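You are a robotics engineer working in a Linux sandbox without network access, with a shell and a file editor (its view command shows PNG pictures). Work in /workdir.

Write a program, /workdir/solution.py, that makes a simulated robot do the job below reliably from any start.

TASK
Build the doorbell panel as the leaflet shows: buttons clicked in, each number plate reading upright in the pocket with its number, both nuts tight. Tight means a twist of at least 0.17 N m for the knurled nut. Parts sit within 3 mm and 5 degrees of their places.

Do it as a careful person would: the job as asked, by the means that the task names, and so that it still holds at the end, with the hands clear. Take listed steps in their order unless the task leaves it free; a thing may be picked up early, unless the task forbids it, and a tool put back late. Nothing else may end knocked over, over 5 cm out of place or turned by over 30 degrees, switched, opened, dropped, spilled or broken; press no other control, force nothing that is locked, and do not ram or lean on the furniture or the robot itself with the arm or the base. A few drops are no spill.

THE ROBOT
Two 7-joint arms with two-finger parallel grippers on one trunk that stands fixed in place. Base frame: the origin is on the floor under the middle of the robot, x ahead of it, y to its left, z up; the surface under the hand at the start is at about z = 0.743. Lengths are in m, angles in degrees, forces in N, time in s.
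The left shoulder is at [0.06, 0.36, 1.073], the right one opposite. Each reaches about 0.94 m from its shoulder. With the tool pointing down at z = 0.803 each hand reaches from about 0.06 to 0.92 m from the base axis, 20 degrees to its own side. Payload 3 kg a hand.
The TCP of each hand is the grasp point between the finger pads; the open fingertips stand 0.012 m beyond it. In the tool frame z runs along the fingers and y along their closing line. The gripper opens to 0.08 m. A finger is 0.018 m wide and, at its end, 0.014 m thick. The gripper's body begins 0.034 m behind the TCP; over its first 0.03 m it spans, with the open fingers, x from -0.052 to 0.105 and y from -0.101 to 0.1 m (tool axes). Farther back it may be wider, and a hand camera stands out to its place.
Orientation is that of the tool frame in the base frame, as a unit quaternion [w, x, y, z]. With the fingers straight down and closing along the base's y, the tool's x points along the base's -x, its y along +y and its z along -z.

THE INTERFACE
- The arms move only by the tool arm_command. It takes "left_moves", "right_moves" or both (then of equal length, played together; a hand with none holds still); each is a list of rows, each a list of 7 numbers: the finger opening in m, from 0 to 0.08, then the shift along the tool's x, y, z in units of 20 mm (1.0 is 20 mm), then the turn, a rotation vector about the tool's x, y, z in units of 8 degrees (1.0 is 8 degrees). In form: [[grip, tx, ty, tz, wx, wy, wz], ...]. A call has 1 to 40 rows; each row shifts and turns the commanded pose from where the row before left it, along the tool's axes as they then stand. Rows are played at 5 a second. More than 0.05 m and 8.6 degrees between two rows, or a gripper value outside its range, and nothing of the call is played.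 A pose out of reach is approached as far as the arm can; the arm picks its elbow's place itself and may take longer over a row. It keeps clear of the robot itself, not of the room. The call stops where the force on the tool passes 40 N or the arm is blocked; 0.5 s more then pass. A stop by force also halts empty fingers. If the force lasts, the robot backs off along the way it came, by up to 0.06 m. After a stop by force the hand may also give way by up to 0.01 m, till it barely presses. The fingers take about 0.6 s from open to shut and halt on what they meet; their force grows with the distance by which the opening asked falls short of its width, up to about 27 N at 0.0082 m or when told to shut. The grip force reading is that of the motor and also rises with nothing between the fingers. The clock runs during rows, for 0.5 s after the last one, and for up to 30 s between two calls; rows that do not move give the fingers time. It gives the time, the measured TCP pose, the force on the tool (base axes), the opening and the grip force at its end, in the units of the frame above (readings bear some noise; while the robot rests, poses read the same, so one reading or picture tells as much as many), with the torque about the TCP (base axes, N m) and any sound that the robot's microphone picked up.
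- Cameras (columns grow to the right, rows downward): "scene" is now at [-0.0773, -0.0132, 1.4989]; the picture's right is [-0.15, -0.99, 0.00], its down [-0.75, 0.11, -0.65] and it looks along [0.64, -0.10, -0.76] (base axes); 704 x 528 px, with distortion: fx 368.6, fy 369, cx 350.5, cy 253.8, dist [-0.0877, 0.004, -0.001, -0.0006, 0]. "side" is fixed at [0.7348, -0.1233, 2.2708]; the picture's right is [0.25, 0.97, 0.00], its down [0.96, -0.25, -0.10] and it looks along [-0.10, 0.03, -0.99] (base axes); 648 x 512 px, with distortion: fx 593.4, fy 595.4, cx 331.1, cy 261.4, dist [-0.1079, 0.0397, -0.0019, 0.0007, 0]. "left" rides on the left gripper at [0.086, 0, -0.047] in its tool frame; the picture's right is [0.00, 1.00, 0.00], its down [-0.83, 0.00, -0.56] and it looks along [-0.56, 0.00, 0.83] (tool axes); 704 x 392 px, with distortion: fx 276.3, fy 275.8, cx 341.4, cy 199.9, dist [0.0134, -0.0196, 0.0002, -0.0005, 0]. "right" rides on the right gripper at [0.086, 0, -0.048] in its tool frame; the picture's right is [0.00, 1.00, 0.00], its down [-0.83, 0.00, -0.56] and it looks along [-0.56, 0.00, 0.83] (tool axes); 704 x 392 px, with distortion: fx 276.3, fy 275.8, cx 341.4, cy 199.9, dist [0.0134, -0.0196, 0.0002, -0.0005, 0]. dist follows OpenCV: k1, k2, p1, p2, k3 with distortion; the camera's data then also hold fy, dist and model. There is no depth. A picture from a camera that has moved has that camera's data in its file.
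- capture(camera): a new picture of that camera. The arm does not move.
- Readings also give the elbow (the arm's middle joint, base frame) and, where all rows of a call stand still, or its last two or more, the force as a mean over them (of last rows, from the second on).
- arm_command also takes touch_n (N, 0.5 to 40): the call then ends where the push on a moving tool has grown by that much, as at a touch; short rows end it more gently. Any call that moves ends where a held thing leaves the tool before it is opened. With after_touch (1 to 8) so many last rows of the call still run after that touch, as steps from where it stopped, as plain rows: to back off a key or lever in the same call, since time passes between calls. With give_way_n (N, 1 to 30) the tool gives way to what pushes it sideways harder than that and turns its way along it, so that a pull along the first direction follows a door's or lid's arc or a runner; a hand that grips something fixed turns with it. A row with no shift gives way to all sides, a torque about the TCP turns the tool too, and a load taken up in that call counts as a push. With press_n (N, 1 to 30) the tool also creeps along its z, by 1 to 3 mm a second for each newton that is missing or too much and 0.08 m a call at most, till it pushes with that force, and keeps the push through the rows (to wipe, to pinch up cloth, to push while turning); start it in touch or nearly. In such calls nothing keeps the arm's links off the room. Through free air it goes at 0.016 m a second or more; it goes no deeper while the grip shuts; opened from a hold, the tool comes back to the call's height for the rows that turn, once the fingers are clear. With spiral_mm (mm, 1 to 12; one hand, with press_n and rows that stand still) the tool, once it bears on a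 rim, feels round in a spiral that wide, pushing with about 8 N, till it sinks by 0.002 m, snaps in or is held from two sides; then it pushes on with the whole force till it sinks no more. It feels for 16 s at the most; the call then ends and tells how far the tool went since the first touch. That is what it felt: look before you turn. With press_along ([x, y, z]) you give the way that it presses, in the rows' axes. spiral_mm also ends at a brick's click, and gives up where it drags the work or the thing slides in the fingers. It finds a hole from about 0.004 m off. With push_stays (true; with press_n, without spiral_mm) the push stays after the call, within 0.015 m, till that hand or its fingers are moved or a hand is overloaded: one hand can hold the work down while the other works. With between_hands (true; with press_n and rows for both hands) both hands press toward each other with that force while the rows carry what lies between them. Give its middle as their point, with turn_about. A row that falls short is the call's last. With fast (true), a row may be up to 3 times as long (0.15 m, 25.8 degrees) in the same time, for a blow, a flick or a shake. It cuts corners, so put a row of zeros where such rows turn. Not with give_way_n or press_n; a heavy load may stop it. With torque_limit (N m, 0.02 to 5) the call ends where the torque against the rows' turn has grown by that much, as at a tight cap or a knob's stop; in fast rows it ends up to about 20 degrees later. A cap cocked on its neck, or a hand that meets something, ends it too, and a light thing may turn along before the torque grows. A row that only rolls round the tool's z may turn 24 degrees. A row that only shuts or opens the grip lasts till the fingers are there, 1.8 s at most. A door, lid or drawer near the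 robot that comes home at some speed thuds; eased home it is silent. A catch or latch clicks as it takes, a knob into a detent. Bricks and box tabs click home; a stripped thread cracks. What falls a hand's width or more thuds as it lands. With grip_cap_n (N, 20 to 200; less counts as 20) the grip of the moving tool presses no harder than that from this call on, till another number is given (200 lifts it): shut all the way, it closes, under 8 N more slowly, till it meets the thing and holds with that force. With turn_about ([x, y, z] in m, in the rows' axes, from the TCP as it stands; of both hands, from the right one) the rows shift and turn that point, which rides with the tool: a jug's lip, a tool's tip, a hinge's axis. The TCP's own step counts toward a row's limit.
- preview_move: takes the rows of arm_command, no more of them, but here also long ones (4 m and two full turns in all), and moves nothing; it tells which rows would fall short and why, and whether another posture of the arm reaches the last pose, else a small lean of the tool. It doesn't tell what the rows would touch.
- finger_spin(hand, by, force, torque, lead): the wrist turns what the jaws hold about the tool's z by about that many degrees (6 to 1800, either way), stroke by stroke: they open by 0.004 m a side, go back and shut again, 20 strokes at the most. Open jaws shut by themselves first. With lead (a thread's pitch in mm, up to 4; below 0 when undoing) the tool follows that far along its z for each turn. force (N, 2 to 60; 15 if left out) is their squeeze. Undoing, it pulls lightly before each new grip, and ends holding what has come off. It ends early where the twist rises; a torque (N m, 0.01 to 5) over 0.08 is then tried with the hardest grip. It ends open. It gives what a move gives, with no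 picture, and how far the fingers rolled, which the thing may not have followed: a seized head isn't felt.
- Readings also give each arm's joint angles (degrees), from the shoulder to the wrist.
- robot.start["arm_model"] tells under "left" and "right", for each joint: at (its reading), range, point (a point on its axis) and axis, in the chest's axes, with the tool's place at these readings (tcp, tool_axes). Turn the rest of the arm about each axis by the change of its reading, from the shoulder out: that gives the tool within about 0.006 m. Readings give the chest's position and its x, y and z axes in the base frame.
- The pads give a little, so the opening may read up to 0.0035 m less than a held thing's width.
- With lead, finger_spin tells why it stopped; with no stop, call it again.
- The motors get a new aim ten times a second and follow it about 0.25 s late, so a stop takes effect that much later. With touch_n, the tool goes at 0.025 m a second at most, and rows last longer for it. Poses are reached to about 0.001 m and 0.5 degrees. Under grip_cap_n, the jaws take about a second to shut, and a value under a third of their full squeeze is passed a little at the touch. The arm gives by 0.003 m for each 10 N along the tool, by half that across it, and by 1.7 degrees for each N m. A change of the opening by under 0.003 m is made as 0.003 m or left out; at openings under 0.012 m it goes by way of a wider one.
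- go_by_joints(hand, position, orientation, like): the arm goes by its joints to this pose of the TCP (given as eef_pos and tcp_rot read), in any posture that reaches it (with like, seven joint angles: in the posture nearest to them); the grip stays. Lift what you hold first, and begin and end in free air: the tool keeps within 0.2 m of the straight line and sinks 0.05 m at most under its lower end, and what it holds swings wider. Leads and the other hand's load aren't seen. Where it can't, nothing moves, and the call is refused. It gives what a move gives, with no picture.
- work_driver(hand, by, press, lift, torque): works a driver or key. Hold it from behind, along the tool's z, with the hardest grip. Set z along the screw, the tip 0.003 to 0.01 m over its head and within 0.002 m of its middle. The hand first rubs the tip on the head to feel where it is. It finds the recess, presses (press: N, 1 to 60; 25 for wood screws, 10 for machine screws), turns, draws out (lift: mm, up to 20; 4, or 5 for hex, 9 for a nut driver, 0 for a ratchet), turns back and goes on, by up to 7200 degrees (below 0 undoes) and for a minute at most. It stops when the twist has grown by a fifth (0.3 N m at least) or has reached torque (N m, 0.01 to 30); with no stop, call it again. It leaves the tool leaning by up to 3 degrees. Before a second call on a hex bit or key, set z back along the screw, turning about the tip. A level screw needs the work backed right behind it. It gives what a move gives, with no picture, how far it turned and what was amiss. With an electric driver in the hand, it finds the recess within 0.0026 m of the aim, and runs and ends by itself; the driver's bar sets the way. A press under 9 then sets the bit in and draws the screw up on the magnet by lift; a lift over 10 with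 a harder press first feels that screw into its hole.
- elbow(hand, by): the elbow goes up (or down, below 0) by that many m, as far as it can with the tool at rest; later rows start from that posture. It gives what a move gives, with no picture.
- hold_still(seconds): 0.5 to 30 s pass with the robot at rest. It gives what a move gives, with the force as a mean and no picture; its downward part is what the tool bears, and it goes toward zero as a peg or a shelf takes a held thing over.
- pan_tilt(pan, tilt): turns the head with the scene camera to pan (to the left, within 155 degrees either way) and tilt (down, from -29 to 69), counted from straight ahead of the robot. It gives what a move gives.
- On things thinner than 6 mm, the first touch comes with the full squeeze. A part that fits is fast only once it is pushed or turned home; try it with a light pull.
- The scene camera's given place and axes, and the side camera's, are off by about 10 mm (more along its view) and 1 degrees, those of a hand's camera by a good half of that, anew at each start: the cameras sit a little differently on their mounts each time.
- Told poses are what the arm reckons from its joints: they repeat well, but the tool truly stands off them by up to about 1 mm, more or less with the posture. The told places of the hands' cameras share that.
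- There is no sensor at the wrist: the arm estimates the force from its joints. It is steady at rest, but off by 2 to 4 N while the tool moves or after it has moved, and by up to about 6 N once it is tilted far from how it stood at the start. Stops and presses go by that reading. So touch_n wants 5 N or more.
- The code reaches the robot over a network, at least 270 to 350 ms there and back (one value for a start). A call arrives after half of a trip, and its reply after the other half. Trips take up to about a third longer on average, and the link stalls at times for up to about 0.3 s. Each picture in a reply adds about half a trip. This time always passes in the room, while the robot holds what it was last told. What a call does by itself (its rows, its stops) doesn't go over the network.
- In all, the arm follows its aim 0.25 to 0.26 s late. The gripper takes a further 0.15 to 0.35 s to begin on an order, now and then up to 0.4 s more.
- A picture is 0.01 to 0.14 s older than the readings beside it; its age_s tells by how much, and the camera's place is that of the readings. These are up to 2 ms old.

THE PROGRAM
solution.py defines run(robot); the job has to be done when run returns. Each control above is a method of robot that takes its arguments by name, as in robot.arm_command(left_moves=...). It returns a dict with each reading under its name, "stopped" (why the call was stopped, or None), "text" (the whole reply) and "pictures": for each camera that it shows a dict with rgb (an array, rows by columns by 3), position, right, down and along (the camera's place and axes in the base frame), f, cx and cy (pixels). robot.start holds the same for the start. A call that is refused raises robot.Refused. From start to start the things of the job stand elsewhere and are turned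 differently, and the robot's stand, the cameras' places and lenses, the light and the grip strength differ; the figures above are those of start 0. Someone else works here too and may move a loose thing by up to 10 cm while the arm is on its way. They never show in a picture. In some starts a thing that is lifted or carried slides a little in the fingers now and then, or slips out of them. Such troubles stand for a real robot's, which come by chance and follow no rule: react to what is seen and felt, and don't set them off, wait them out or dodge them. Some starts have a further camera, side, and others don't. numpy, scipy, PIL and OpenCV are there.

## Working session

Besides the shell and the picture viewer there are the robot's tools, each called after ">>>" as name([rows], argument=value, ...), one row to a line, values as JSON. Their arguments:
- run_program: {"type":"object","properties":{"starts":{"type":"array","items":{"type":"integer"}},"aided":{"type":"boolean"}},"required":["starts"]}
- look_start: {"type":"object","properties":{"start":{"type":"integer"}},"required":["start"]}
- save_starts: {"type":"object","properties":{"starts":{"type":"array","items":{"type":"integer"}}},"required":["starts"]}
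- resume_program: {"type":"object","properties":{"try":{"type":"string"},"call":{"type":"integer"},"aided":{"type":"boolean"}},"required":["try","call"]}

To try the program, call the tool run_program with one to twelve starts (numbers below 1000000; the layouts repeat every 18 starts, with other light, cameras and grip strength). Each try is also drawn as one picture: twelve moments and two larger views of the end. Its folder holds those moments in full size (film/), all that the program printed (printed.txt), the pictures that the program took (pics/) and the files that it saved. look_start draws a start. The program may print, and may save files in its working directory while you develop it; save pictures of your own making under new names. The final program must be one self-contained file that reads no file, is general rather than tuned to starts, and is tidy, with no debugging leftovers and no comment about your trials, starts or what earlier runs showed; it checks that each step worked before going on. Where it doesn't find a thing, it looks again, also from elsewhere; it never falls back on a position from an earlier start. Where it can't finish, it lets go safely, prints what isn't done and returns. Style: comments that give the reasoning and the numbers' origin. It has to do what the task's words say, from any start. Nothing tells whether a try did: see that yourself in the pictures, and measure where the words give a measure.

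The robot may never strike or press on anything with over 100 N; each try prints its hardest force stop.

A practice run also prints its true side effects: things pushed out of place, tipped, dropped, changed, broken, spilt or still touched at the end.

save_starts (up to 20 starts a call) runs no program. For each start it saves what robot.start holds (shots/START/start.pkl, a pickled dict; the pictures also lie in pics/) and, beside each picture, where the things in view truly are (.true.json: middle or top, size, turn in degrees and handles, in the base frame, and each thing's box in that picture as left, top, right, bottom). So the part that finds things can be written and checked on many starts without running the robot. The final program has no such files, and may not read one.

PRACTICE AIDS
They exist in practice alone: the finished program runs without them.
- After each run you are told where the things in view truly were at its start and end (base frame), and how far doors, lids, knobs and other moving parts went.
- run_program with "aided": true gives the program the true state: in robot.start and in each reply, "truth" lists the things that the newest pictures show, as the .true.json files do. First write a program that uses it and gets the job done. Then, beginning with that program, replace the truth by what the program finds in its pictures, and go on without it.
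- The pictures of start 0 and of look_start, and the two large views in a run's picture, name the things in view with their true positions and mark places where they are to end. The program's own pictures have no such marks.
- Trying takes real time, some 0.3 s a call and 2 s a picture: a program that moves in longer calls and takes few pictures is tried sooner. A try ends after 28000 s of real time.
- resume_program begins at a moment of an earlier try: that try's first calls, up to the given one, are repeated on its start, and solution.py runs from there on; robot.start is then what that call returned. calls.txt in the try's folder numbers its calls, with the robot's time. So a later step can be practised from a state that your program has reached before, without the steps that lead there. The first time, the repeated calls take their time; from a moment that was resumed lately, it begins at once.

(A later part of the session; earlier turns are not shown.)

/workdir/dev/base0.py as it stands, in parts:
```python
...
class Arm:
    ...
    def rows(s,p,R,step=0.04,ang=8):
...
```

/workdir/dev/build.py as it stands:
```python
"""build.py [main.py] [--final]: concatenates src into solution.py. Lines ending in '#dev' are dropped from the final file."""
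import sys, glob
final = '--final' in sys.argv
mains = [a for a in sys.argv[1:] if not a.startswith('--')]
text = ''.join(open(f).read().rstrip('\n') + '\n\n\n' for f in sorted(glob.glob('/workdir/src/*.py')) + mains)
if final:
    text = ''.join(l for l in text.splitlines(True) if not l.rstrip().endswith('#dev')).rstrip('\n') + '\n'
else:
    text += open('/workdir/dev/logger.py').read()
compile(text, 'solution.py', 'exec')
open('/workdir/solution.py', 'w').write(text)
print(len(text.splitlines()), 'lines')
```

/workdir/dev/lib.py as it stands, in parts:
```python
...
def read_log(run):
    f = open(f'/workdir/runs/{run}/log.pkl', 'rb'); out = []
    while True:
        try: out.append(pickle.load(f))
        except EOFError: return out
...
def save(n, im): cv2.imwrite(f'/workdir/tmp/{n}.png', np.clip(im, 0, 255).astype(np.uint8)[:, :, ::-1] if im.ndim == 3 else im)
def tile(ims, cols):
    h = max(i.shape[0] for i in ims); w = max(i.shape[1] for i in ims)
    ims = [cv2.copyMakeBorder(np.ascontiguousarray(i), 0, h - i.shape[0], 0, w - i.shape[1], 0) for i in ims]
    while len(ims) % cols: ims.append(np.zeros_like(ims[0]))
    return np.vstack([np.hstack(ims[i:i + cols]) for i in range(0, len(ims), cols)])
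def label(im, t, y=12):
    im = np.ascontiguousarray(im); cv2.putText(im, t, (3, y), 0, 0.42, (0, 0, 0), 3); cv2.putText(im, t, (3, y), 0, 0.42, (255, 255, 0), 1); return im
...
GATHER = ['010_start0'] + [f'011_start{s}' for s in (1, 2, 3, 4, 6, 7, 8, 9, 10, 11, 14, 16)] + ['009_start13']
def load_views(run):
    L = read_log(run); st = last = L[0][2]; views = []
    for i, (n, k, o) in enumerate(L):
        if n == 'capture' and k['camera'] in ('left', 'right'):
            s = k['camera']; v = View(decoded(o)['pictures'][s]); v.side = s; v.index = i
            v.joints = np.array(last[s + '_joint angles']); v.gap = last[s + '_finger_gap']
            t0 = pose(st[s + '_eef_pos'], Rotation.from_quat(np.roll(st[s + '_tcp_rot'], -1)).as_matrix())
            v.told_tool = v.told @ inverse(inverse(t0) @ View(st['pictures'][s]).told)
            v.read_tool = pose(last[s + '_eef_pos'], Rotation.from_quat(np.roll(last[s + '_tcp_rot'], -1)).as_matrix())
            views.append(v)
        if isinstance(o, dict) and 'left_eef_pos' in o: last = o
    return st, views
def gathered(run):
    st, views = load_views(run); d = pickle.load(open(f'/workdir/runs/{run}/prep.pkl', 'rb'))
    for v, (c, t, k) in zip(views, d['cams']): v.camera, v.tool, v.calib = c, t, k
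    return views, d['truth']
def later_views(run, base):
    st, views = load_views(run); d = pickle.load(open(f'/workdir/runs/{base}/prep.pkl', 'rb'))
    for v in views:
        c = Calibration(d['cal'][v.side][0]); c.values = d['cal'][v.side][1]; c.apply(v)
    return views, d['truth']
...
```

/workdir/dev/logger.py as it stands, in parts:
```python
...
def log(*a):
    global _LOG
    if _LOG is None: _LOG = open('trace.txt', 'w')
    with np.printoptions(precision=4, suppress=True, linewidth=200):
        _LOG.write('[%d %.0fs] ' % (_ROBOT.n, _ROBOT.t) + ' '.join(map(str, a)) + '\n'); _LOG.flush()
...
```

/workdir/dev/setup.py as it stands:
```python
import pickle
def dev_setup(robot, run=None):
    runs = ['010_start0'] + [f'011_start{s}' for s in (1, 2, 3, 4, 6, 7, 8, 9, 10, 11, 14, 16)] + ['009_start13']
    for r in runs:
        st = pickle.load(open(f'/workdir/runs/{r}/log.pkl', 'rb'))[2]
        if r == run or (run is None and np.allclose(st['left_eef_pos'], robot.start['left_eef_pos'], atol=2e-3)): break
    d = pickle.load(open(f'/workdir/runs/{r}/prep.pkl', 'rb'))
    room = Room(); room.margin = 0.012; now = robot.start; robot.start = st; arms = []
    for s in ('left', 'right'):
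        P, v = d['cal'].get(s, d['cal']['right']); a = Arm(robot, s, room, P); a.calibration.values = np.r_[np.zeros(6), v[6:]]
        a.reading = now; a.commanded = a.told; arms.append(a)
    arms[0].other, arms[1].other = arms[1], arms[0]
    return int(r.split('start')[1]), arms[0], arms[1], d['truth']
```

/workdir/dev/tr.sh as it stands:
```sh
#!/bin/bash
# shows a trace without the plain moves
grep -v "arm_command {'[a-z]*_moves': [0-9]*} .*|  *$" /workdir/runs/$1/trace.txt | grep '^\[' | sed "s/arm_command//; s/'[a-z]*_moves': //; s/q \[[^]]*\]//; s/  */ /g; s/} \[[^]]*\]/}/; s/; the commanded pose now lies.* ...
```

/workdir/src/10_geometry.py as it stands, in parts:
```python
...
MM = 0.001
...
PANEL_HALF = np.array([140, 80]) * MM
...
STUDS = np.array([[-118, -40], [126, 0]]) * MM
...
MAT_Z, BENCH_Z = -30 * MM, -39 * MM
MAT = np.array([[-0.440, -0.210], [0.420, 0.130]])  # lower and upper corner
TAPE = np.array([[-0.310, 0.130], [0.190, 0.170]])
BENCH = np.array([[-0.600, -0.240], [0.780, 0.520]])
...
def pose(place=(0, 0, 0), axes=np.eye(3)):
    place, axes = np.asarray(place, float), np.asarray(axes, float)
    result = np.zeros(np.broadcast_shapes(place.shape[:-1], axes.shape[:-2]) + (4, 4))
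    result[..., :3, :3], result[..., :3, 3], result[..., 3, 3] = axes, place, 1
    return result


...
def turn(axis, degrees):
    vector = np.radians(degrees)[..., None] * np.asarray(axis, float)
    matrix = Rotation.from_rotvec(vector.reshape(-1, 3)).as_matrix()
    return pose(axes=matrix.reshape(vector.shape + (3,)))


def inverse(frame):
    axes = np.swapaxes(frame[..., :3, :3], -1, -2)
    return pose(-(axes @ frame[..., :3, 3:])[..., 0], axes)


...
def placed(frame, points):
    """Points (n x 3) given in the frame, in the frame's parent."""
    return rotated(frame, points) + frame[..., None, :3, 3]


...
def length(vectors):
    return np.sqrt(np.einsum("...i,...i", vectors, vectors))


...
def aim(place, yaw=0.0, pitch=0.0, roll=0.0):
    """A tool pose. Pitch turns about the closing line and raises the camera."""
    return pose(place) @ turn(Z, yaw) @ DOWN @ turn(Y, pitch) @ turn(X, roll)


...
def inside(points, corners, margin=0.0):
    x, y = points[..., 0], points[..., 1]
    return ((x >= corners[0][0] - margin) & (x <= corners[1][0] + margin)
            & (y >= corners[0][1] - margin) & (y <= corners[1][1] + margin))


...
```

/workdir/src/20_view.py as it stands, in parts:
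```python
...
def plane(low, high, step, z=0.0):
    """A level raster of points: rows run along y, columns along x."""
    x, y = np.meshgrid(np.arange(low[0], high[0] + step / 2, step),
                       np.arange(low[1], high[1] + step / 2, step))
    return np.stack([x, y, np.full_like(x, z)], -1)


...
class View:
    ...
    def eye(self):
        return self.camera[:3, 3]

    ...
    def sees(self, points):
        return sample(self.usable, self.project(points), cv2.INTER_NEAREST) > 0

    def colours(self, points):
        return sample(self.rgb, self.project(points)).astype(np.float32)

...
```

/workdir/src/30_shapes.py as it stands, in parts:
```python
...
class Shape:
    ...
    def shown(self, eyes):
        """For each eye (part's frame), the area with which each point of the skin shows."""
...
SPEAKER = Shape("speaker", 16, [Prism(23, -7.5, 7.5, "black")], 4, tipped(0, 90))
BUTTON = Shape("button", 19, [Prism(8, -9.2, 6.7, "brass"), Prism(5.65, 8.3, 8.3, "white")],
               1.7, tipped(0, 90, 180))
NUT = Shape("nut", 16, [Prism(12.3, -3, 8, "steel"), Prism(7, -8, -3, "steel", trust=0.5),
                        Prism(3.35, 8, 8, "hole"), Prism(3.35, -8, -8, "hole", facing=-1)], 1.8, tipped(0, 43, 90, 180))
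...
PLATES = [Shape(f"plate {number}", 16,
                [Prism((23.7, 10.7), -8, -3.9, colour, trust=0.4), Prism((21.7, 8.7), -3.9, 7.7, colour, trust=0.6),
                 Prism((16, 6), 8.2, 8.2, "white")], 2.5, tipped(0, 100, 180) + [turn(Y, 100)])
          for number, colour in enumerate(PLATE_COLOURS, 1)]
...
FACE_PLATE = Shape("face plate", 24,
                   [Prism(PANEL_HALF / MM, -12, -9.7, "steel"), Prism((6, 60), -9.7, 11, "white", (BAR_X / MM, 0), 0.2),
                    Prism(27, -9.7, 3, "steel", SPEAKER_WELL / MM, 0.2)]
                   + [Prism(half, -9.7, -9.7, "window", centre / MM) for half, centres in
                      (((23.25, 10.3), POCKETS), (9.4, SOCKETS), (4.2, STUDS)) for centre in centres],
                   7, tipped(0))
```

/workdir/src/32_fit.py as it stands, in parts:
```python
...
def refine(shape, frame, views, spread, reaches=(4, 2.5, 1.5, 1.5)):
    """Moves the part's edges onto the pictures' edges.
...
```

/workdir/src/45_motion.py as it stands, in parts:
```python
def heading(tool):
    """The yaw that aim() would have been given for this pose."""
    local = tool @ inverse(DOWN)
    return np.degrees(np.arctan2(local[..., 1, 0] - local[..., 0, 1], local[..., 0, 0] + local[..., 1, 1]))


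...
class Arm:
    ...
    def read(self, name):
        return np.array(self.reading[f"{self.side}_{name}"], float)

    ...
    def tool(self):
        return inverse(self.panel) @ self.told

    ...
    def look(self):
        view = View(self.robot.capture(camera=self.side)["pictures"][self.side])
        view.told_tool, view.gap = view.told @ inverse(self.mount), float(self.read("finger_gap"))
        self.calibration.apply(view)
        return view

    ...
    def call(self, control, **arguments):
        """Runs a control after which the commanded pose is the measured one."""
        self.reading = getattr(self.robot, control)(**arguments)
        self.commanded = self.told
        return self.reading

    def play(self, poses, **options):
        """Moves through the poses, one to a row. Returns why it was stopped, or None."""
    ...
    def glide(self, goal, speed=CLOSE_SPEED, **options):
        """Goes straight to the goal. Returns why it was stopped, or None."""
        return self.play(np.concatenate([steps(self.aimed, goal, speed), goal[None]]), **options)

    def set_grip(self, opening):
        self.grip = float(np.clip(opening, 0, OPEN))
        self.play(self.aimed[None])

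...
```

```bash
cd /workdir && tail -3 runs/017_start4/calls.txt; cat > dev/m_nut.py <<'E'
def run(robot):
    s, left, right, truth = dev_setup(robot, '011_start4')
    a = right; a.grip = 0.036
    g = aim([*STUDS[1], .0245], 80)
    def rep(tag): log(tag, 'yaw', heading(a.tool).round(2), 'cmd', heading(a.aimed).round(2), 'M', a.read('moment'), 'F', a.read('force'), a.tool[:3, 3] * 1000)
    a.glide(g); rep('AT')
    for k in (2, 4, 6, 8): a.glide(g @ turn(Z, k)); rep('FREE')
    a.set_grip(0); rep('SHUT'); a.look()
    for k in (9, 10, 11, 12, 14, 16, 18, 20, 24, 28, 32, 40, 48): a.glide(g @ turn(Z, k)); rep('HELD')
    a.look(); a.call('hold_still', seconds=1); rep('STILL')
    a.set_grip(0.036); rep('OPEN'); a.look()
    a.set_grip(0); rep('SHUT')
    log(a.play(a.aimed @ turn(Z, np.arange(1, 31)), torque_limit=0.25)); rep('LIMIT'); a.look()
    a.set_grip(0.036); rep('OPEN'); a.look()
E
python3 dev/build.py dev/setup.py dev/m_nut.py
```

```text
211 448.6 s capture
212 517.4 s finger_spin
213 517.7 s capture
1087 lines
```

>>> resume_program(try="017_start4", call=212)

```text
start 4: the program ran to its end; ended at 558 s after 29 calls; force stops 0; side effects: none; picture: runs/018_start4/film.png
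truly, at the start (base frame, m): round speaker middle [0.442, -0.099, 0.765], turned -174.0 degrees; number plate middle [0.65, -0.095, 0.765], turned 79.0 degrees; number plate middle [0.695, -0.269, 0.765], turned -170.0 degrees; number plate middle [0.721, -0.188, 0.765], turned 29.0 degrees; number plate middle [0.443, -0.182, 0.765], turned 23.0 degrees; number plate middle [0.506, -0.295, 0.765], turned -104.0 degrees; number plate middle [0.721, -0.073, 0.765], turned 162.0 degrees; number plate middle [0.449, -0.292, 0.765], turned 178.0 degrees; number plate middle [0.67, -0.361, 0.756], turned -46.0 degrees; face plate middle [0.466, 0.416, 0.769], turned -87.0 degrees; bell button middle [0.631, 0.436, 0.766], turned -112.0 degrees; bell button middle [0.688, 0.511, 0.766], turned -28.0 degrees; bell button middle [0.689, 0.396, 0.766], turned -48.0 degrees; bell button middle [0.572, 0.38, 0.766], turned 48.0 degrees; bell button middle [0.643, 0.471, 0.766], turned -120.0 degrees; bell button middle [0.571, 0.562, 0.766], turned 129.0 degrees
truly, at the end (base frame, m): number plate middle [0.65, -0.095, 0.765], turned 79.0 degrees; number plate middle [0.695, -0.269, 0.765], turned -170.0 degrees; number plate middle [0.721, -0.188, 0.765], turned 29.0 degrees; number plate middle [0.443, -0.182, 0.765], turned 23.0 degrees; number plate middle [0.645, 0.032, 0.789], turned -87.0 degrees; number plate middle [0.721, -0.073, 0.765], turned 162.0 degrees; number plate middle [0.449, -0.292, 0.765], turned 178.0 degrees; number plate middle [0.67, -0.361, 0.756], turned -46.0 degrees; face plate middle [0.587, 0.113, 0.799], turned -87.0 degrees; bell button middle [0.639, 0.163, 0.791], turned -116.0 degrees; bell button middle [0.603, 0.161, 0.791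], turned -30.0 degrees; bell button middle [0.607, 0.068, 0.79], turned -50.0 degrees; bell button middle [0.571, 0.066, 0.79], turned 48.0 degrees; bell button middle [0.643, 0.471, 0.766], turned -120.0 degrees; bell button middle [0.571, 0.562, 0.766], turned 129.0 degrees; bell button middle [0.664, 0.645, 0.757], turned -173.0 degrees
real 103 cpu 0 sim 557 calls 29
```

```bash
cd /workdir && dev/tr.sh 018_start4 230
```

```text
[1 519s] AT yaw 79.94 cmd 80.0 M [-0.14 -0.09 0.08] F [-1.2 -0.1 -1. ] [126.0261 0.0925 24.7226]
[2 520s] FREE yaw 77.83 cmd 78.0 M [-0.18 0.09 -0.16] F [-1.7 0.2 -1.6] [125.8166 -0.0976 24.9225]
[3 522s] FREE yaw 76.04 cmd 76.0 M [-0.14 -0.03 -0.15] F [-1.6 -0.3 -0.5] [125.9165 -0.1024 24.8226]
[4 523s] FREE yaw 74.0 cmd 74.0 M [-0.02 0.08 0. ] F [-1.3 -0.8 -1.2] [125.9214 -0.0025 24.8225]
[5 524s] FREE yaw 71.87 cmd 72.0 M [-0.11 0.01 0. ] F [-1.3 -0.5 -0.5] [126.126 0.0877 24.7227]
[6 526s] SHUT yaw 71.87 cmd 72.0 M [-0.09 0.09 0.11] F [-2.1 -0.5 0. ] [126.0213 -0.0074 24.7226]
[8 528s] HELD yaw 71.23 cmd 71.0 M [-0.08 -0.17 0.16] F [-0.9 -0.5 -0.4] [126.1212 -0.0122 24.7227]
[9 529s] HELD yaw 70.24 cmd 70.0 M [-0.17 -0.03 0.04] F [-0.5 -0.1 -1. ] [126.1212 -0.0122 24.7227]
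[10 530s] HELD yaw 69.41 cmd 69.0 M [-0.08 0.02 0.16] F [-1.2 -0.6 -0.6] [126.1212 -0.0122 24.7227]
[11 532s] HELD yaw 68.27 cmd 68.0 M [-0.1 -0.01 0.11] F [-0.9 -0.6 -0.7] [126.1212 -0.0122 24.7227]
[12 533s] HELD yaw 66.14 cmd 66.0 M [-0.24 -0.23 0.06] F [-1.1 0.2 -0.4] [125.9214 -0.0026 24.7225]
[13 534s] HELD yaw 64.07 cmd 64.0 M [-0.2 0.08 0.08] F [-0.9 -0.5 0.3] [125.9263 0.0973 24.6225]
[14 536s] HELD yaw 61.91 cmd 62.0 M [-0.21 0.04 0.12] F [-1.3 -0.5 0.2] [126.0262 0.0925 24.6226]
[15 537s] HELD yaw 59.91 cmd 60.0 M [-0.07 -0.01 0.03] F [-1.1 -1. 0.7] [126.0262 0.0925 24.6226]
[16 538s] HELD yaw 55.9 cmd 56.0 M [ 0.02 -0.14 -0.1 ] F [ 0.7 0.5 -0.3] [125.9312 0.1972 24.6225]
[17 539s] HELD yaw 51.75 cmd 52.0 M [-0.28 0.01 -0.2 ] F [-2. 0.7 -0.2] [126.1261 0.0876 24.6227]
[18 541s] HELD yaw 48.16 cmd 48.0 M [-0.19 -0.03 0.18] F [-1. 0.4 -0.6] [126.1309 0.1875 24.6226]
[19 542s] HELD yaw 40.41 cmd 40.0 M [-0.27 -0.09 0.43] F [-1.9 0.7 0.3] [126.1309 0.1875 24.6226]
[20 543s] HELD yaw 32.26 cmd 32.0 M [ 0.12 -0.16 0.28] F [-2.1 -0.3 -0.5] [126.1358 0.2874 24.6226]
[22 546s] hold_still {'seconds': 1} F [-2.7, -0.2, -0.6] gap 0.0241 24.6 | 
[22 546s] STILL yaw 32.15 cmd 32.15 M [-0.09 -0.27 0.25] F [-2.7 -0.2 -0.6] [126.1358 0.2874 24.6226]
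[23 547s] OPEN yaw 32.15 cmd 32.15 M [ 0.01 -0.19 0.17] F [-2.2 -0.1 -0.6] [126.1358 0.2874 24.6226]
[25 549s] SHUT yaw 32.15 cmd 32.15 M [ 0.16 -0.11 0.16] F [-1.8 -0.7 -0.2] [126.1358 0.2874 24.6226]
[26 555s] {30, 'torque_limit': 0.25} F [-1.4, 0.2, -1.4] gap 0.0232 24.0 | {'stopped in row 23 (right hand)': 'the torque grew by the amount asked; the commanded pose is now the measured one'}
[26 555s] stopped in row 23 (right hand): the torque grew by the amount asked; the commanded pose is now the measured one
[26 555s] LIMIT yaw 10.9 cmd 10.9 M [0.22 0.13 0.17] F [-1.4 0.2 -1.4] [126.3356 0.2777 24.5228]
[28 557s] OPEN yaw 10.9 cmd 10.9 M [0.04 0.15 0.18] F [-1.4 0.5 -1.5] [126.3356 0.2777 24.5228]
```

```bash
cd /workdir && cat > dev/m_nut.py <<'E'
def run(robot):
    s, left, right, truth = dev_setup(robot, '011_start4')
    a = right; a.grip = 0.036
    g = aim([*STUDS[1], .0245], 100)
    def twist(n=6):
        out = []
        for _ in range(n):
            a.reading = robot.hold_still(seconds=0.5); out.append(a.read('moment')[2])
        return np.array(out)
    a.glide(g); log('REST', twist(20))
    for k in range(1, 14):
        a.set_grip(0); a.look(); a.glide(g @ turn(Z, 15 * k)); lag = heading(a.tool) - heading(a.aimed); gap = a.read('finger_gap'); a.look(); t1 = twist()
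        a.set_grip(0.031); t2 = twist()
        log('TW', 15 * k, 'diff %.3f' % (t1.mean() - t2.mean()), 'lag %.2f %.2f' % (lag, heading(a.tool) - heading(a.aimed)), gap, t1, t2)
E
python3 dev/build.py dev/setup.py dev/m_nut.py
```

```text
1087 lines
```

>>> resume_program(try="017_start4", call=212)

```text
start 4: the program ran to its end; ended at 841 s after 242 calls; force stops 0; side effects: none; picture: runs/019_start4/film.png
truly, at the start (base frame, m): round speaker middle [0.442, -0.099, 0.765], turned -174.0 degrees; number plate middle [0.65, -0.095, 0.765], turned 79.0 degrees; number plate middle [0.695, -0.269, 0.765], turned -170.0 degrees; number plate middle [0.721, -0.188, 0.765], turned 29.0 degrees; number plate middle [0.443, -0.182, 0.765], turned 23.0 degrees; number plate middle [0.506, -0.295, 0.765], turned -104.0 degrees; number plate middle [0.721, -0.073, 0.765], turned 162.0 degrees; number plate middle [0.449, -0.292, 0.765], turned 178.0 degrees; number plate middle [0.67, -0.361, 0.756], turned -46.0 degrees; face plate middle [0.466, 0.416, 0.769], turned -87.0 degrees; bell button middle [0.631, 0.436, 0.766], turned -112.0 degrees; bell button middle [0.688, 0.511, 0.766], turned -28.0 degrees; bell button middle [0.689, 0.396, 0.766], turned -48.0 degrees; bell button middle [0.572, 0.38, 0.766], turned 48.0 degrees; bell button middle [0.643, 0.471, 0.766], turned -120.0 degrees; bell button middle [0.571, 0.562, 0.766], turned 129.0 degrees
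truly, at the end (base frame, m): number plate middle [0.65, -0.095, 0.765], turned 79.0 degrees; number plate middle [0.695, -0.269, 0.765], turned -170.0 degrees; number plate middle [0.721, -0.188, 0.765], turned 29.0 degrees; number plate middle [0.443, -0.182, 0.765], turned 23.0 degrees; number plate middle [0.645, 0.032, 0.789], turned -87.0 degrees; number plate middle [0.721, -0.073, 0.765], turned 162.0 degrees; number plate middle [0.449, -0.292, 0.765], turned 178.0 degrees; number plate middle [0.67, -0.361, 0.756], turned -46.0 degrees; face plate middle [0.587, 0.114, 0.799], turned -87.0 degrees; bell button middle [0.639, 0.163, 0.791], turned -116.0 degrees; bell button middle [0.603, 0.162, 0.791], turned -30.0 degrees; bell button middle [0.607, 0.069, 0.79], turned -50.0 degrees; bell button middle [0.571, 0.067, 0.79], turned 48.0 degrees; bell button middle [0.643, 0.471, 0.766], turned -120.0 degrees; bell button middle [0.571, 0.562, 0.766], turned 129.0 degrees; bell button middle [0.664, 0.645, 0.757], turned -173.0 degrees
real 789 cpu 1 sim 841 calls 242
```

```bash
cd /workdir && grep -E "TW|REST|heard" runs/019_start4/trace.txt | cut -c1-220; cat > /tmp/a.py <<'E'
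exec(open('/workdir/dev/lib.py').read())
ims=[label(cv2.resize(cv2.imread(n)[255:355,285:395,::-1],None,fx=2,fy=2,interpolation=cv2.INTER_CUBIC),str(i//2*15+15*(i%2))) for i,n in enumerate(sorted(glob.glob('/workdir/runs/019_start4/pics/*.png')))]
save('a',tile(ims,6))
E
python3 /tmp/a.py
```

```text
[21 547s] REST [-0.14 -0.13 -0.1  -0.11 -0.11 -0.12 -0.1  -0.13 -0.12 -0.13 -0.11 -0.12 -0.14 -0.14 -0.12 -0.11 -0.1  -0.14 -0.11 -0.1 ]
[38 570s] TW 15 diff 0.158 lag 0.29 -0.36 0.0232 [-0.08  0.01  0.04  0.07 -0.12  0.05] [-0.15 -0.16 -0.16 -0.17 -0.17 -0.17]
[55 594s] TW 30 diff 0.235 lag -0.01 -0.01 0.0241 [ 0.15  0.06  0.22  0.17  0.13 -0.04] [-0.11 -0.1  -0.13 -0.12 -0.14 -0.12]
[72 617s] TW 45 diff 0.025 lag -0.12 -0.02 0.0235 [-0.18 -0.03  0.07  0.02  0.   -0.14] [-0.06 -0.07 -0.07 -0.07 -0.07 -0.07]
[89 639s] TW 60 diff 0.108 lag 0.30 -0.31 0.0235 [0.13 0.34 0.3  0.22 0.36 0.11] [0.13 0.14 0.14 0.13 0.14 0.13]
[106 662s] TW 75 diff -0.035 lag 0.11 0.00 0.0238 [ 0.03 -0.16 -0.09 -0.16 -0.21  0.02] [-0.06 -0.07 -0.05 -0.07 -0.06 -0.05]
[123 684s] TW 90 diff 0.155 lag 0.33 0.09 0.023 [ 0.12  0.01 -0.01 -0.03  0.06  0.01] [-0.14 -0.12 -0.14 -0.12 -0.12 -0.13]
[140 707s] TW 105 diff -0.005 lag 0.17 0.06 0.0241 [ 0.15  0.03  0.06  0.16 -0.02  0.05] [0.08 0.07 0.06 0.09 0.07 0.09]
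[157 730s] TW 120 diff -0.033 lag -0.01 -0.01 0.0232 [-0.19 -0.15 -0.13 -0.13 -0.15 -0.21] [-0.14 -0.13 -0.12 -0.13 -0.14 -0.1 ]
[174 751s] TW 135 diff 0.065 lag 0.30 0.08 0.0238 [ 0.01 -0.03  0.02  0.04  0.03 -0.03] [-0.07 -0.04 -0.05 -0.06 -0.06 -0.07]
[191 774s] TW 150 diff -0.052 lag -0.05 -0.05 0.0238 [-0.03 -0.06 -0.1  -0.02 -0.04 -0.11] [ 0.    0.   -0.01 -0.02 -0.01 -0.01]
[208 796s] TW 165 diff 0.140 lag 0.38 -0.28 0.0232 [ 0.06 -0.02  0.03 -0.09  0.07 -0.04] [-0.11 -0.12 -0.16 -0.15 -0.15 -0.14]
[225 818s] TW 180 diff 0.015 lag -0.18 -0.18 0.0238 [-0.07 -0.07 -0.05 -0.09 -0.07 -0.1 ] [-0.07 -0.1  -0.1  -0.07 -0.11 -0.09]
[242 841s] TW 195 diff -0.007 lag 0.29 0.13 0.023 [ 0.05 -0.07 -0.04 -0.03 -0.05  0.01] [ 0.   -0.01 -0.01 -0.02 -0.02 -0.03]
```

View /workdir/tmp/a.png

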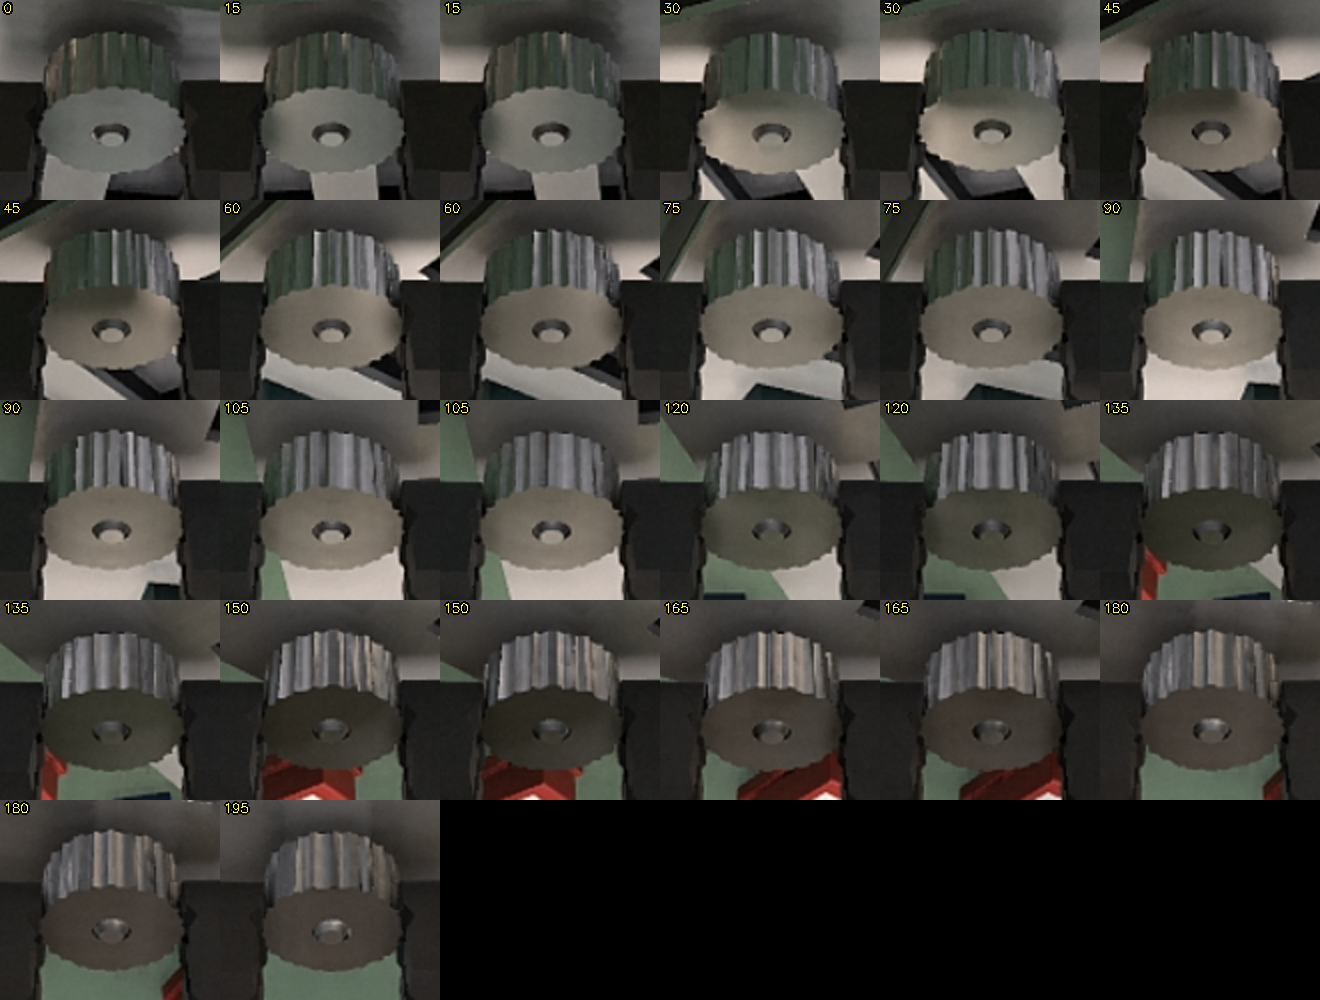

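```bash
cd /workdir && cat > /tmp/a.py <<'E'
exec(open('/workdir/dev/lib.py').read())
vs=later_views('017_start4','011_start4')[0][-1:]+later_views('019_start4','011_start4')[0][1::2]+later_views('018_start4','011_start4')[0]
for v in vs:
    f=refine(NUT,pose([*STUDS[1],.0108]),[v],np.array([.002,.002,1e-4,.01,.01,.01]),(4,3,2,1.5))
    th=np.radians(np.arange(0,360,1.)); d=np.c_[np.cos(th),np.sin(th),0*th]; c=f[:3,3]+[0,0,.008]
    r=np.arange(11,13.4,.05)*MM
    col=v.colours(c+r[:,None,None]*d[None]).mean(2); g=np.abs(np.gradient(cv2.GaussianBlur(col,(0,0),2),axis=0))**3
    e=(g*r[:,None]).sum(0)/g.sum(0); e=e-cv2.blur(np.r_[e,e,e][None],(25,1))[0,360:720]
    w=np.abs(d@v.tool[:3,0])>.3
    S={n:np.sum(e*w*np.exp(-1j*n*th)) for n in range(14,30)}; n=max(S,key=lambda n:abs(S[n]))
    print('yaw %.0f best n %d'%(heading(v.tool),n),' '.join('n%d phase %.1f (%.3f)'%(k,-np.degrees(np.angle(S[k]))/k,abs(S[k])) for k in (20,24)))
E
python3 /tmp/a.py
```

```text
Traceback (most recent call last):
  File "/tmp/a.py", line 2, in <module>
    vs=later_views('017_start4','011_start4')[0][-1:]+later_views('019_start4','011_start4')[0][1::2]+later_views('018_start4','011_start4')[0]
       ~~~~~~~~~~~^^^^^^^^^^^^^^^^^^^^^^^^^^^
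  File "<string>", line 60, in later_views
  File "<string>", line 50, in load_views
KeyError: 'right'
```

```bash
cd /workdir && python3 - <<'E'
s=open('dev/lib.py').read()
s=s.replace("def load_views(run):\n    L = read_log(run); st = last = L[0][2]; views = []","def load_views(run, base=None):\n    L = read_log(run); st = last = L[0][2]; views = []\n    if base: st = pickle.load(open(f'/workdir/runs/{base}/log.pkl', 'rb'))[2]")
s=s.replace("st, views = load_views(run); d = pickle.load(open(f'/workdir/runs/{base}/prep.pkl', 'rb'))","st, views = load_views(run, base); d = pickle.load(open(f'/workdir/runs/{base}/prep.pkl', 'rb'))")
open('dev/lib.py','w').write(s)
E
python3 /tmp/a.py
```

```text
yaw 55 best n 24 n20 phase -7.5 (0.010) n24 phase -5.8 (0.026)
yaw 85 best n 24 n20 phase 3.3 (0.006) n24 phase -5.7 (0.028)
yaw 70 best n 24 n20 phase 5.9 (0.004) n24 phase -5.4 (0.021)
yaw 55 best n 24 n20 phase -7.0 (0.014) n24 phase -5.4 (0.020)
yaw 40 best n 24 n20 phase -1.0 (0.005) n24 phase -6.4 (0.027)
yaw 25 best n 24 n20 phase -3.7 (0.008) n24 phase -6.4 (0.030)
yaw 10 best n 24 n20 phase 1.4 (0.018) n24 phase -6.7 (0.024)
yaw -5 best n 24 n20 phase 3.3 (0.013) n24 phase -7.2 (0.028)
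yaw -20 best n 24 n20 phase 7.9 (0.005) n24 phase -6.4 (0.022)
yaw -35 best n 22 n20 phase 2.7 (0.004) n24 phase -6.6 (0.024)
yaw -50 best n 24 n20 phase -5.2 (0.009) n24 phase -7.2 (0.020)
yaw -65 best n 24 n20 phase -0.3 (0.010) n24 phase -6.4 (0.018)
yaw -80 best n 24 n20 phase -2.8 (0.006) n24 phase -6.5 (0.026)
yaw -95 best n 24 n20 phase 3.8 (0.013) n24 phase -6.5 (0.031)
yaw 72 best n 24 n20 phase -8.0 (0.011) n24 phase -5.9 (0.028)
yaw 32 best n 24 n20 phase -3.7 (0.005) n24 phase -6.3 (0.025)
yaw 32 best n 24 n20 phase -1.2 (0.006) n24 phase -6.8 (0.026)
yaw 11 best n 24 n20 phase 1.2 (0.011) n24 phase -7.0 (0.034)
yaw 11 best n 24 n20 phase 1.4 (0.009) n24 phase -7.0 (0.031)
```

```bash
cd /workdir && cat > /tmp/a.py <<'E'
exec(open('/workdir/dev/lib.py').read())
vs,truth=gathered('011_start3')
vs=[v for v in vs if not v.calib]
save('a',tile([label(cv2.resize(v.rgb[::-1,::-1],None,fx=.75,fy=.75,interpolation=cv2.INTER_AREA),f'{i} {v.side} {v.eye}') for i,v in enumerate(vs)][:12],3))
E
python3 /tmp/a.py
```

```text
(no output)
```

View /workdir/tmp/a.png

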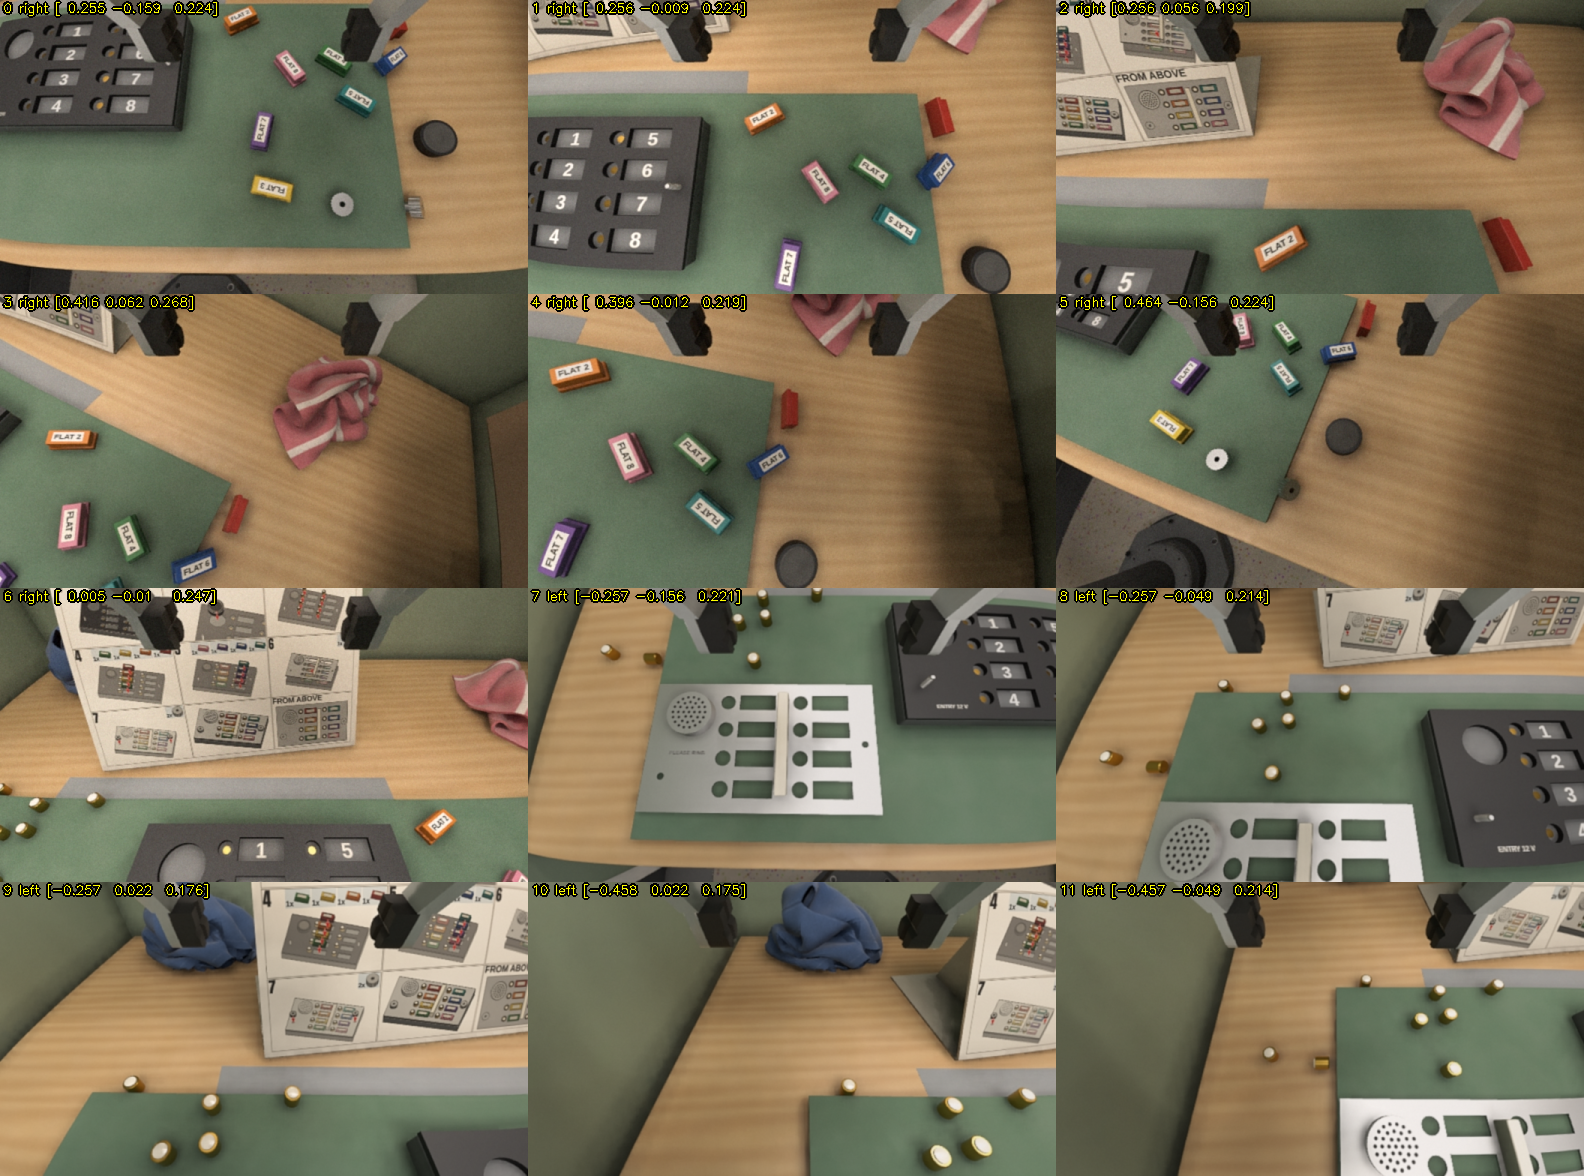

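```bash
cd /workdir && cat > dev/t_col.py <<'E'
exec(open('/workdir/dev/lib.py').read())
def tint(rgb):
    l=np.log(rgb.astype(np.float32)+8); return np.stack([l[...,0]-l[...,1], l[...,2]-l[...,1], np.log(rgb.max(-1).astype(np.float32)+8)],-1)
S={}
for run in GATHER:
    vs,truth=gathered(run); rows={'left':[],'right':[]}
    for v in vs:
        P=plane(*MAT,.005,MAT_Z).reshape(-1,3); P=P[~inside(P,[-PANEL_HALF,PANEL_HALF],.03)&~inside(P-truth[9][1],[-PANEL_HALF,PANEL_HALF],.02)]; P=P[v.sees(P)]
        W=plane(BENCH[0],(.55,.17),.005,BENCH_Z).reshape(-1,3); W=W[~inside(W,MAT,.01)&~inside(W,TAPE,.01)]; W=W[v.sees(W)]
        if len(P)<200: continue
        m=np.median(tint(v.colours(P)),0); w=np.median(tint(v.colours(W)),0) if len(W)>200 else m*np.nan
        rows[v.side].append(np.r_[m,w-m])
        shapes=[SPEAKER]+PLATES+[FACE_PLATE]+[BUTTON]*6
        for sh,(n,p,yaw,tilt) in zip(shapes,truth):
            if abs(tilt)>3 or length(p-v.eye)>.33 or (v.eye-p)[2]<.6*length(p-v.eye): continue
            f=pose(p)@turn(Z,yaw); w_=sh.shown(placed(inverse(f),v.eye[None]))[0]; pts=placed(f,sh.skin); ok=(w_>.5*4/len(w_))&v.sees(pts)
            for mat in set(sh.materials):
                k=ok&(sh.materials==mat)
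                if k.any(): S.setdefault((sh.name if mat in('white','steel') and not sh.name.startswith('plate') else '',mat),[]).append(tint(v.colours(pts[k]))-m)
    for s,r in rows.items():
        if r: print(run,s,np.nanmean(r,0).round(2),np.nanstd(r,0).round(2))
im=np.full((900,1500,3),255,np.uint8)
cols=dict(red=(255,0,0),orange=(255,140,0),yellow=(220,220,0),green=(0,160,0),teal=(0,170,170),blue=(0,0,255),purple=(130,0,200),pink=(255,130,200),black=(0,0,0),brass=(120,70,0),white=(200,200,200),steel=(120,120,120))
for k,v in S.items():
    v=np.concatenate(v); print(k,len(v),np.median(v,0).round(2),((np.percentile(v,84,0)-np.percentile(v,16,0))/2).round(2))
    if k[1] in cols:
        for a in v[np.random.permutation(len(v))[:1500]]:
            cv2.circle(im,(int(450+a[0]*270),int(400-a[1]*270)),1,cols[k[1]],-1); cv2.circle(im,(int(1200+a[2]*200),int(400-a[1]*270)),1,cols[k[1]],-1)
save('a',im); pickle.dump(S,open('/workdir/tmp/S.pkl','wb'))
E
python3 dev/t_col.py 2>&1 | grep -v Warn
```

```text
010_start0 left [-0.16 -0.21  4.9   0.35 -0.14  0.31] [0.   0.   0.09 0.01 0.02 0.13]
010_start0 right [-0.15 -0.21  4.85  0.35 -0.13  0.37] [0.   0.   0.05 0.01 0.02 0.09]
011_start1 left [-0.14 -0.19  4.76  0.35 -0.14  0.38] [0.01 0.   0.06 0.01 0.01 0.11]
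011_start1 right [-0.15 -0.18  4.6   0.36 -0.14  0.41] [0.   0.   0.08 0.01 0.01 0.09]
011_start2 left [-0.22 -0.18  4.83  0.36 -0.14  0.32] [0.   0.   0.12 0.01 0.01 0.13]
011_start2 right [-0.08 -0.25  4.89  0.35 -0.13  0.41] [0.   0.   0.13 0.02 0.01 0.1 ]
011_start3 left [-0.14 -0.2   4.86  0.35 -0.13  0.39] [0.01 0.01 0.06 0.01 0.01 0.09]
011_start3 right [-0.13 -0.21  4.84  0.35 -0.12  0.41] [0.01 0.   0.09 0.01 0.01 0.07]
011_start4 left [-0.17 -0.15  4.68  0.35 -0.13  0.38] [0.01 0.01 0.09 0.01 0.02 0.09]
011_start4 right [-0.14 -0.16  4.96  0.35 -0.12  0.36] [0.01 0.01 0.07 0.01 0.02 0.06]
011_start6 left [-0.17 -0.19  4.95  0.35 -0.13  0.33] [0.   0.01 0.08 0.01 0.01 0.11]
011_start6 right [-0.17 -0.19  4.95  0.35 -0.12  0.32] [0.   0.   0.09 0.01 0.01 0.1 ]
011_start7 left [-0.17 -0.19  4.98  0.35 -0.13  0.36] [0.   0.   0.09 0.01 0.01 0.11]
011_start7 right [-0.15 -0.19  4.78  0.35 -0.13  0.38] [0.   0.   0.07 0.01 0.01 0.09]
011_start8 left [-0.18 -0.21  4.84  0.36 -0.14  0.34] [0.   0.   0.11 0.01 0.02 0.13]
011_start8 right [-0.13 -0.23  4.96  0.35 -0.13  0.35] [0.   0.   0.06 0.01 0.02 0.09]
011_start9 left [-0.16 -0.21  4.93  0.34 -0.13  0.36] [0.01 0.01 0.08 0.01 0.01 0.12]
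011_start9 right [-0.16 -0.2   4.98  0.34 -0.12  0.33] [0.01 0.   0.09 0.01 0.01 0.07]
011_start10 left [-0.22 -0.17  4.69  0.35 -0.13  0.36] [0.01 0.   0.07 0.02 0.02 0.12]
011_start10 right [-0.15 -0.2   4.8   0.35 -0.13  0.42] [0.01 0.   0.07 0.02 0.02 0.09]
011_start11 left [-0.2  -0.15  4.74  0.36 -0.14  0.34] [0.   0.01 0.11 0.01 0.01 0.11]
011_start11 right [-0.18 -0.16  4.86  0.36 -0.13  0.36] [0.01 0.   0.07 0.01 0.01 0.08]
011_start14 left [-0.12 -0.2   4.66  0.35 -0.14  0.39] [0.   0.01 0.16 0.02 0.01 0.12]
011_start14 right [-0.02 -0.26  4.66  0.35 -0.13  0.49] [0.   0.01 0.14 0.02 0.02 0.11]
011_start16 left [-0.15 -0.19  4.94  0.35 -0.13  0.34] [0.   0.01 0.09 0.01 0.01 0.14]
011_start16 right [-0.13 -0.17  5.04  0.33 -0.12  0.41] [0.01 0.01 0.1  0.02 0.01 0.09]
009_start13 right [-0.16 -0.18  4.87  0.35 -0.13  0.39] [0.   0.   0.08 0.01 0.01 0.06]
('', 'black') 1324 [ 0.18  0.13 -0.43] [0.03 0.02 0.23]
('', 'blue') 2407 [-0.09  0.53 -0.19] [0.12 0.15 0.41]
('', 'white') 8478 [0.18 0.13 0.54] [0.03 0.03 0.2 ]
('', 'orange') 3698 [ 0.62 -0.46  0.1 ] [0.11 0.25 0.46]
('', 'yellow') 2067 [ 0.31 -0.59  0.27] [0.04 0.28 0.39]
('', 'purple') 1906 [ 0.4   0.58 -0.21] [0.1  0.18 0.44]
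('', 'teal') 1672 [-0.33  0.14 -0.13] [0.21 0.04 0.36]
('', 'red') 1699 [0.85 0.02 0.06] [0.23 0.07 0.39]
('', 'window') 1896 [ 0.01  0.02 -0.12] [0.04 0.03 0.2 ]
('face plate', 'steel') 6882 [0.16 0.17 0.5 ] [0.02 0.03 0.27]
('face plate', 'white') 534 [0.18 0.11 0.43] [0.02 0.05 0.5 ]
('', 'brass') 5640 [ 0.22 -0.31 -0.06] [0.08 0.36 0.62]
('button', 'white') 3599 [0.19 0.1  0.59] [0.02 0.05 0.11]
('', 'green') 2112 [-0.25 -0.24 -0.24] [0.14 0.12 0.44]
('', 'pink') 1867 [0.53 0.25 0.26] [0.1  0.06 0.4 ]
```

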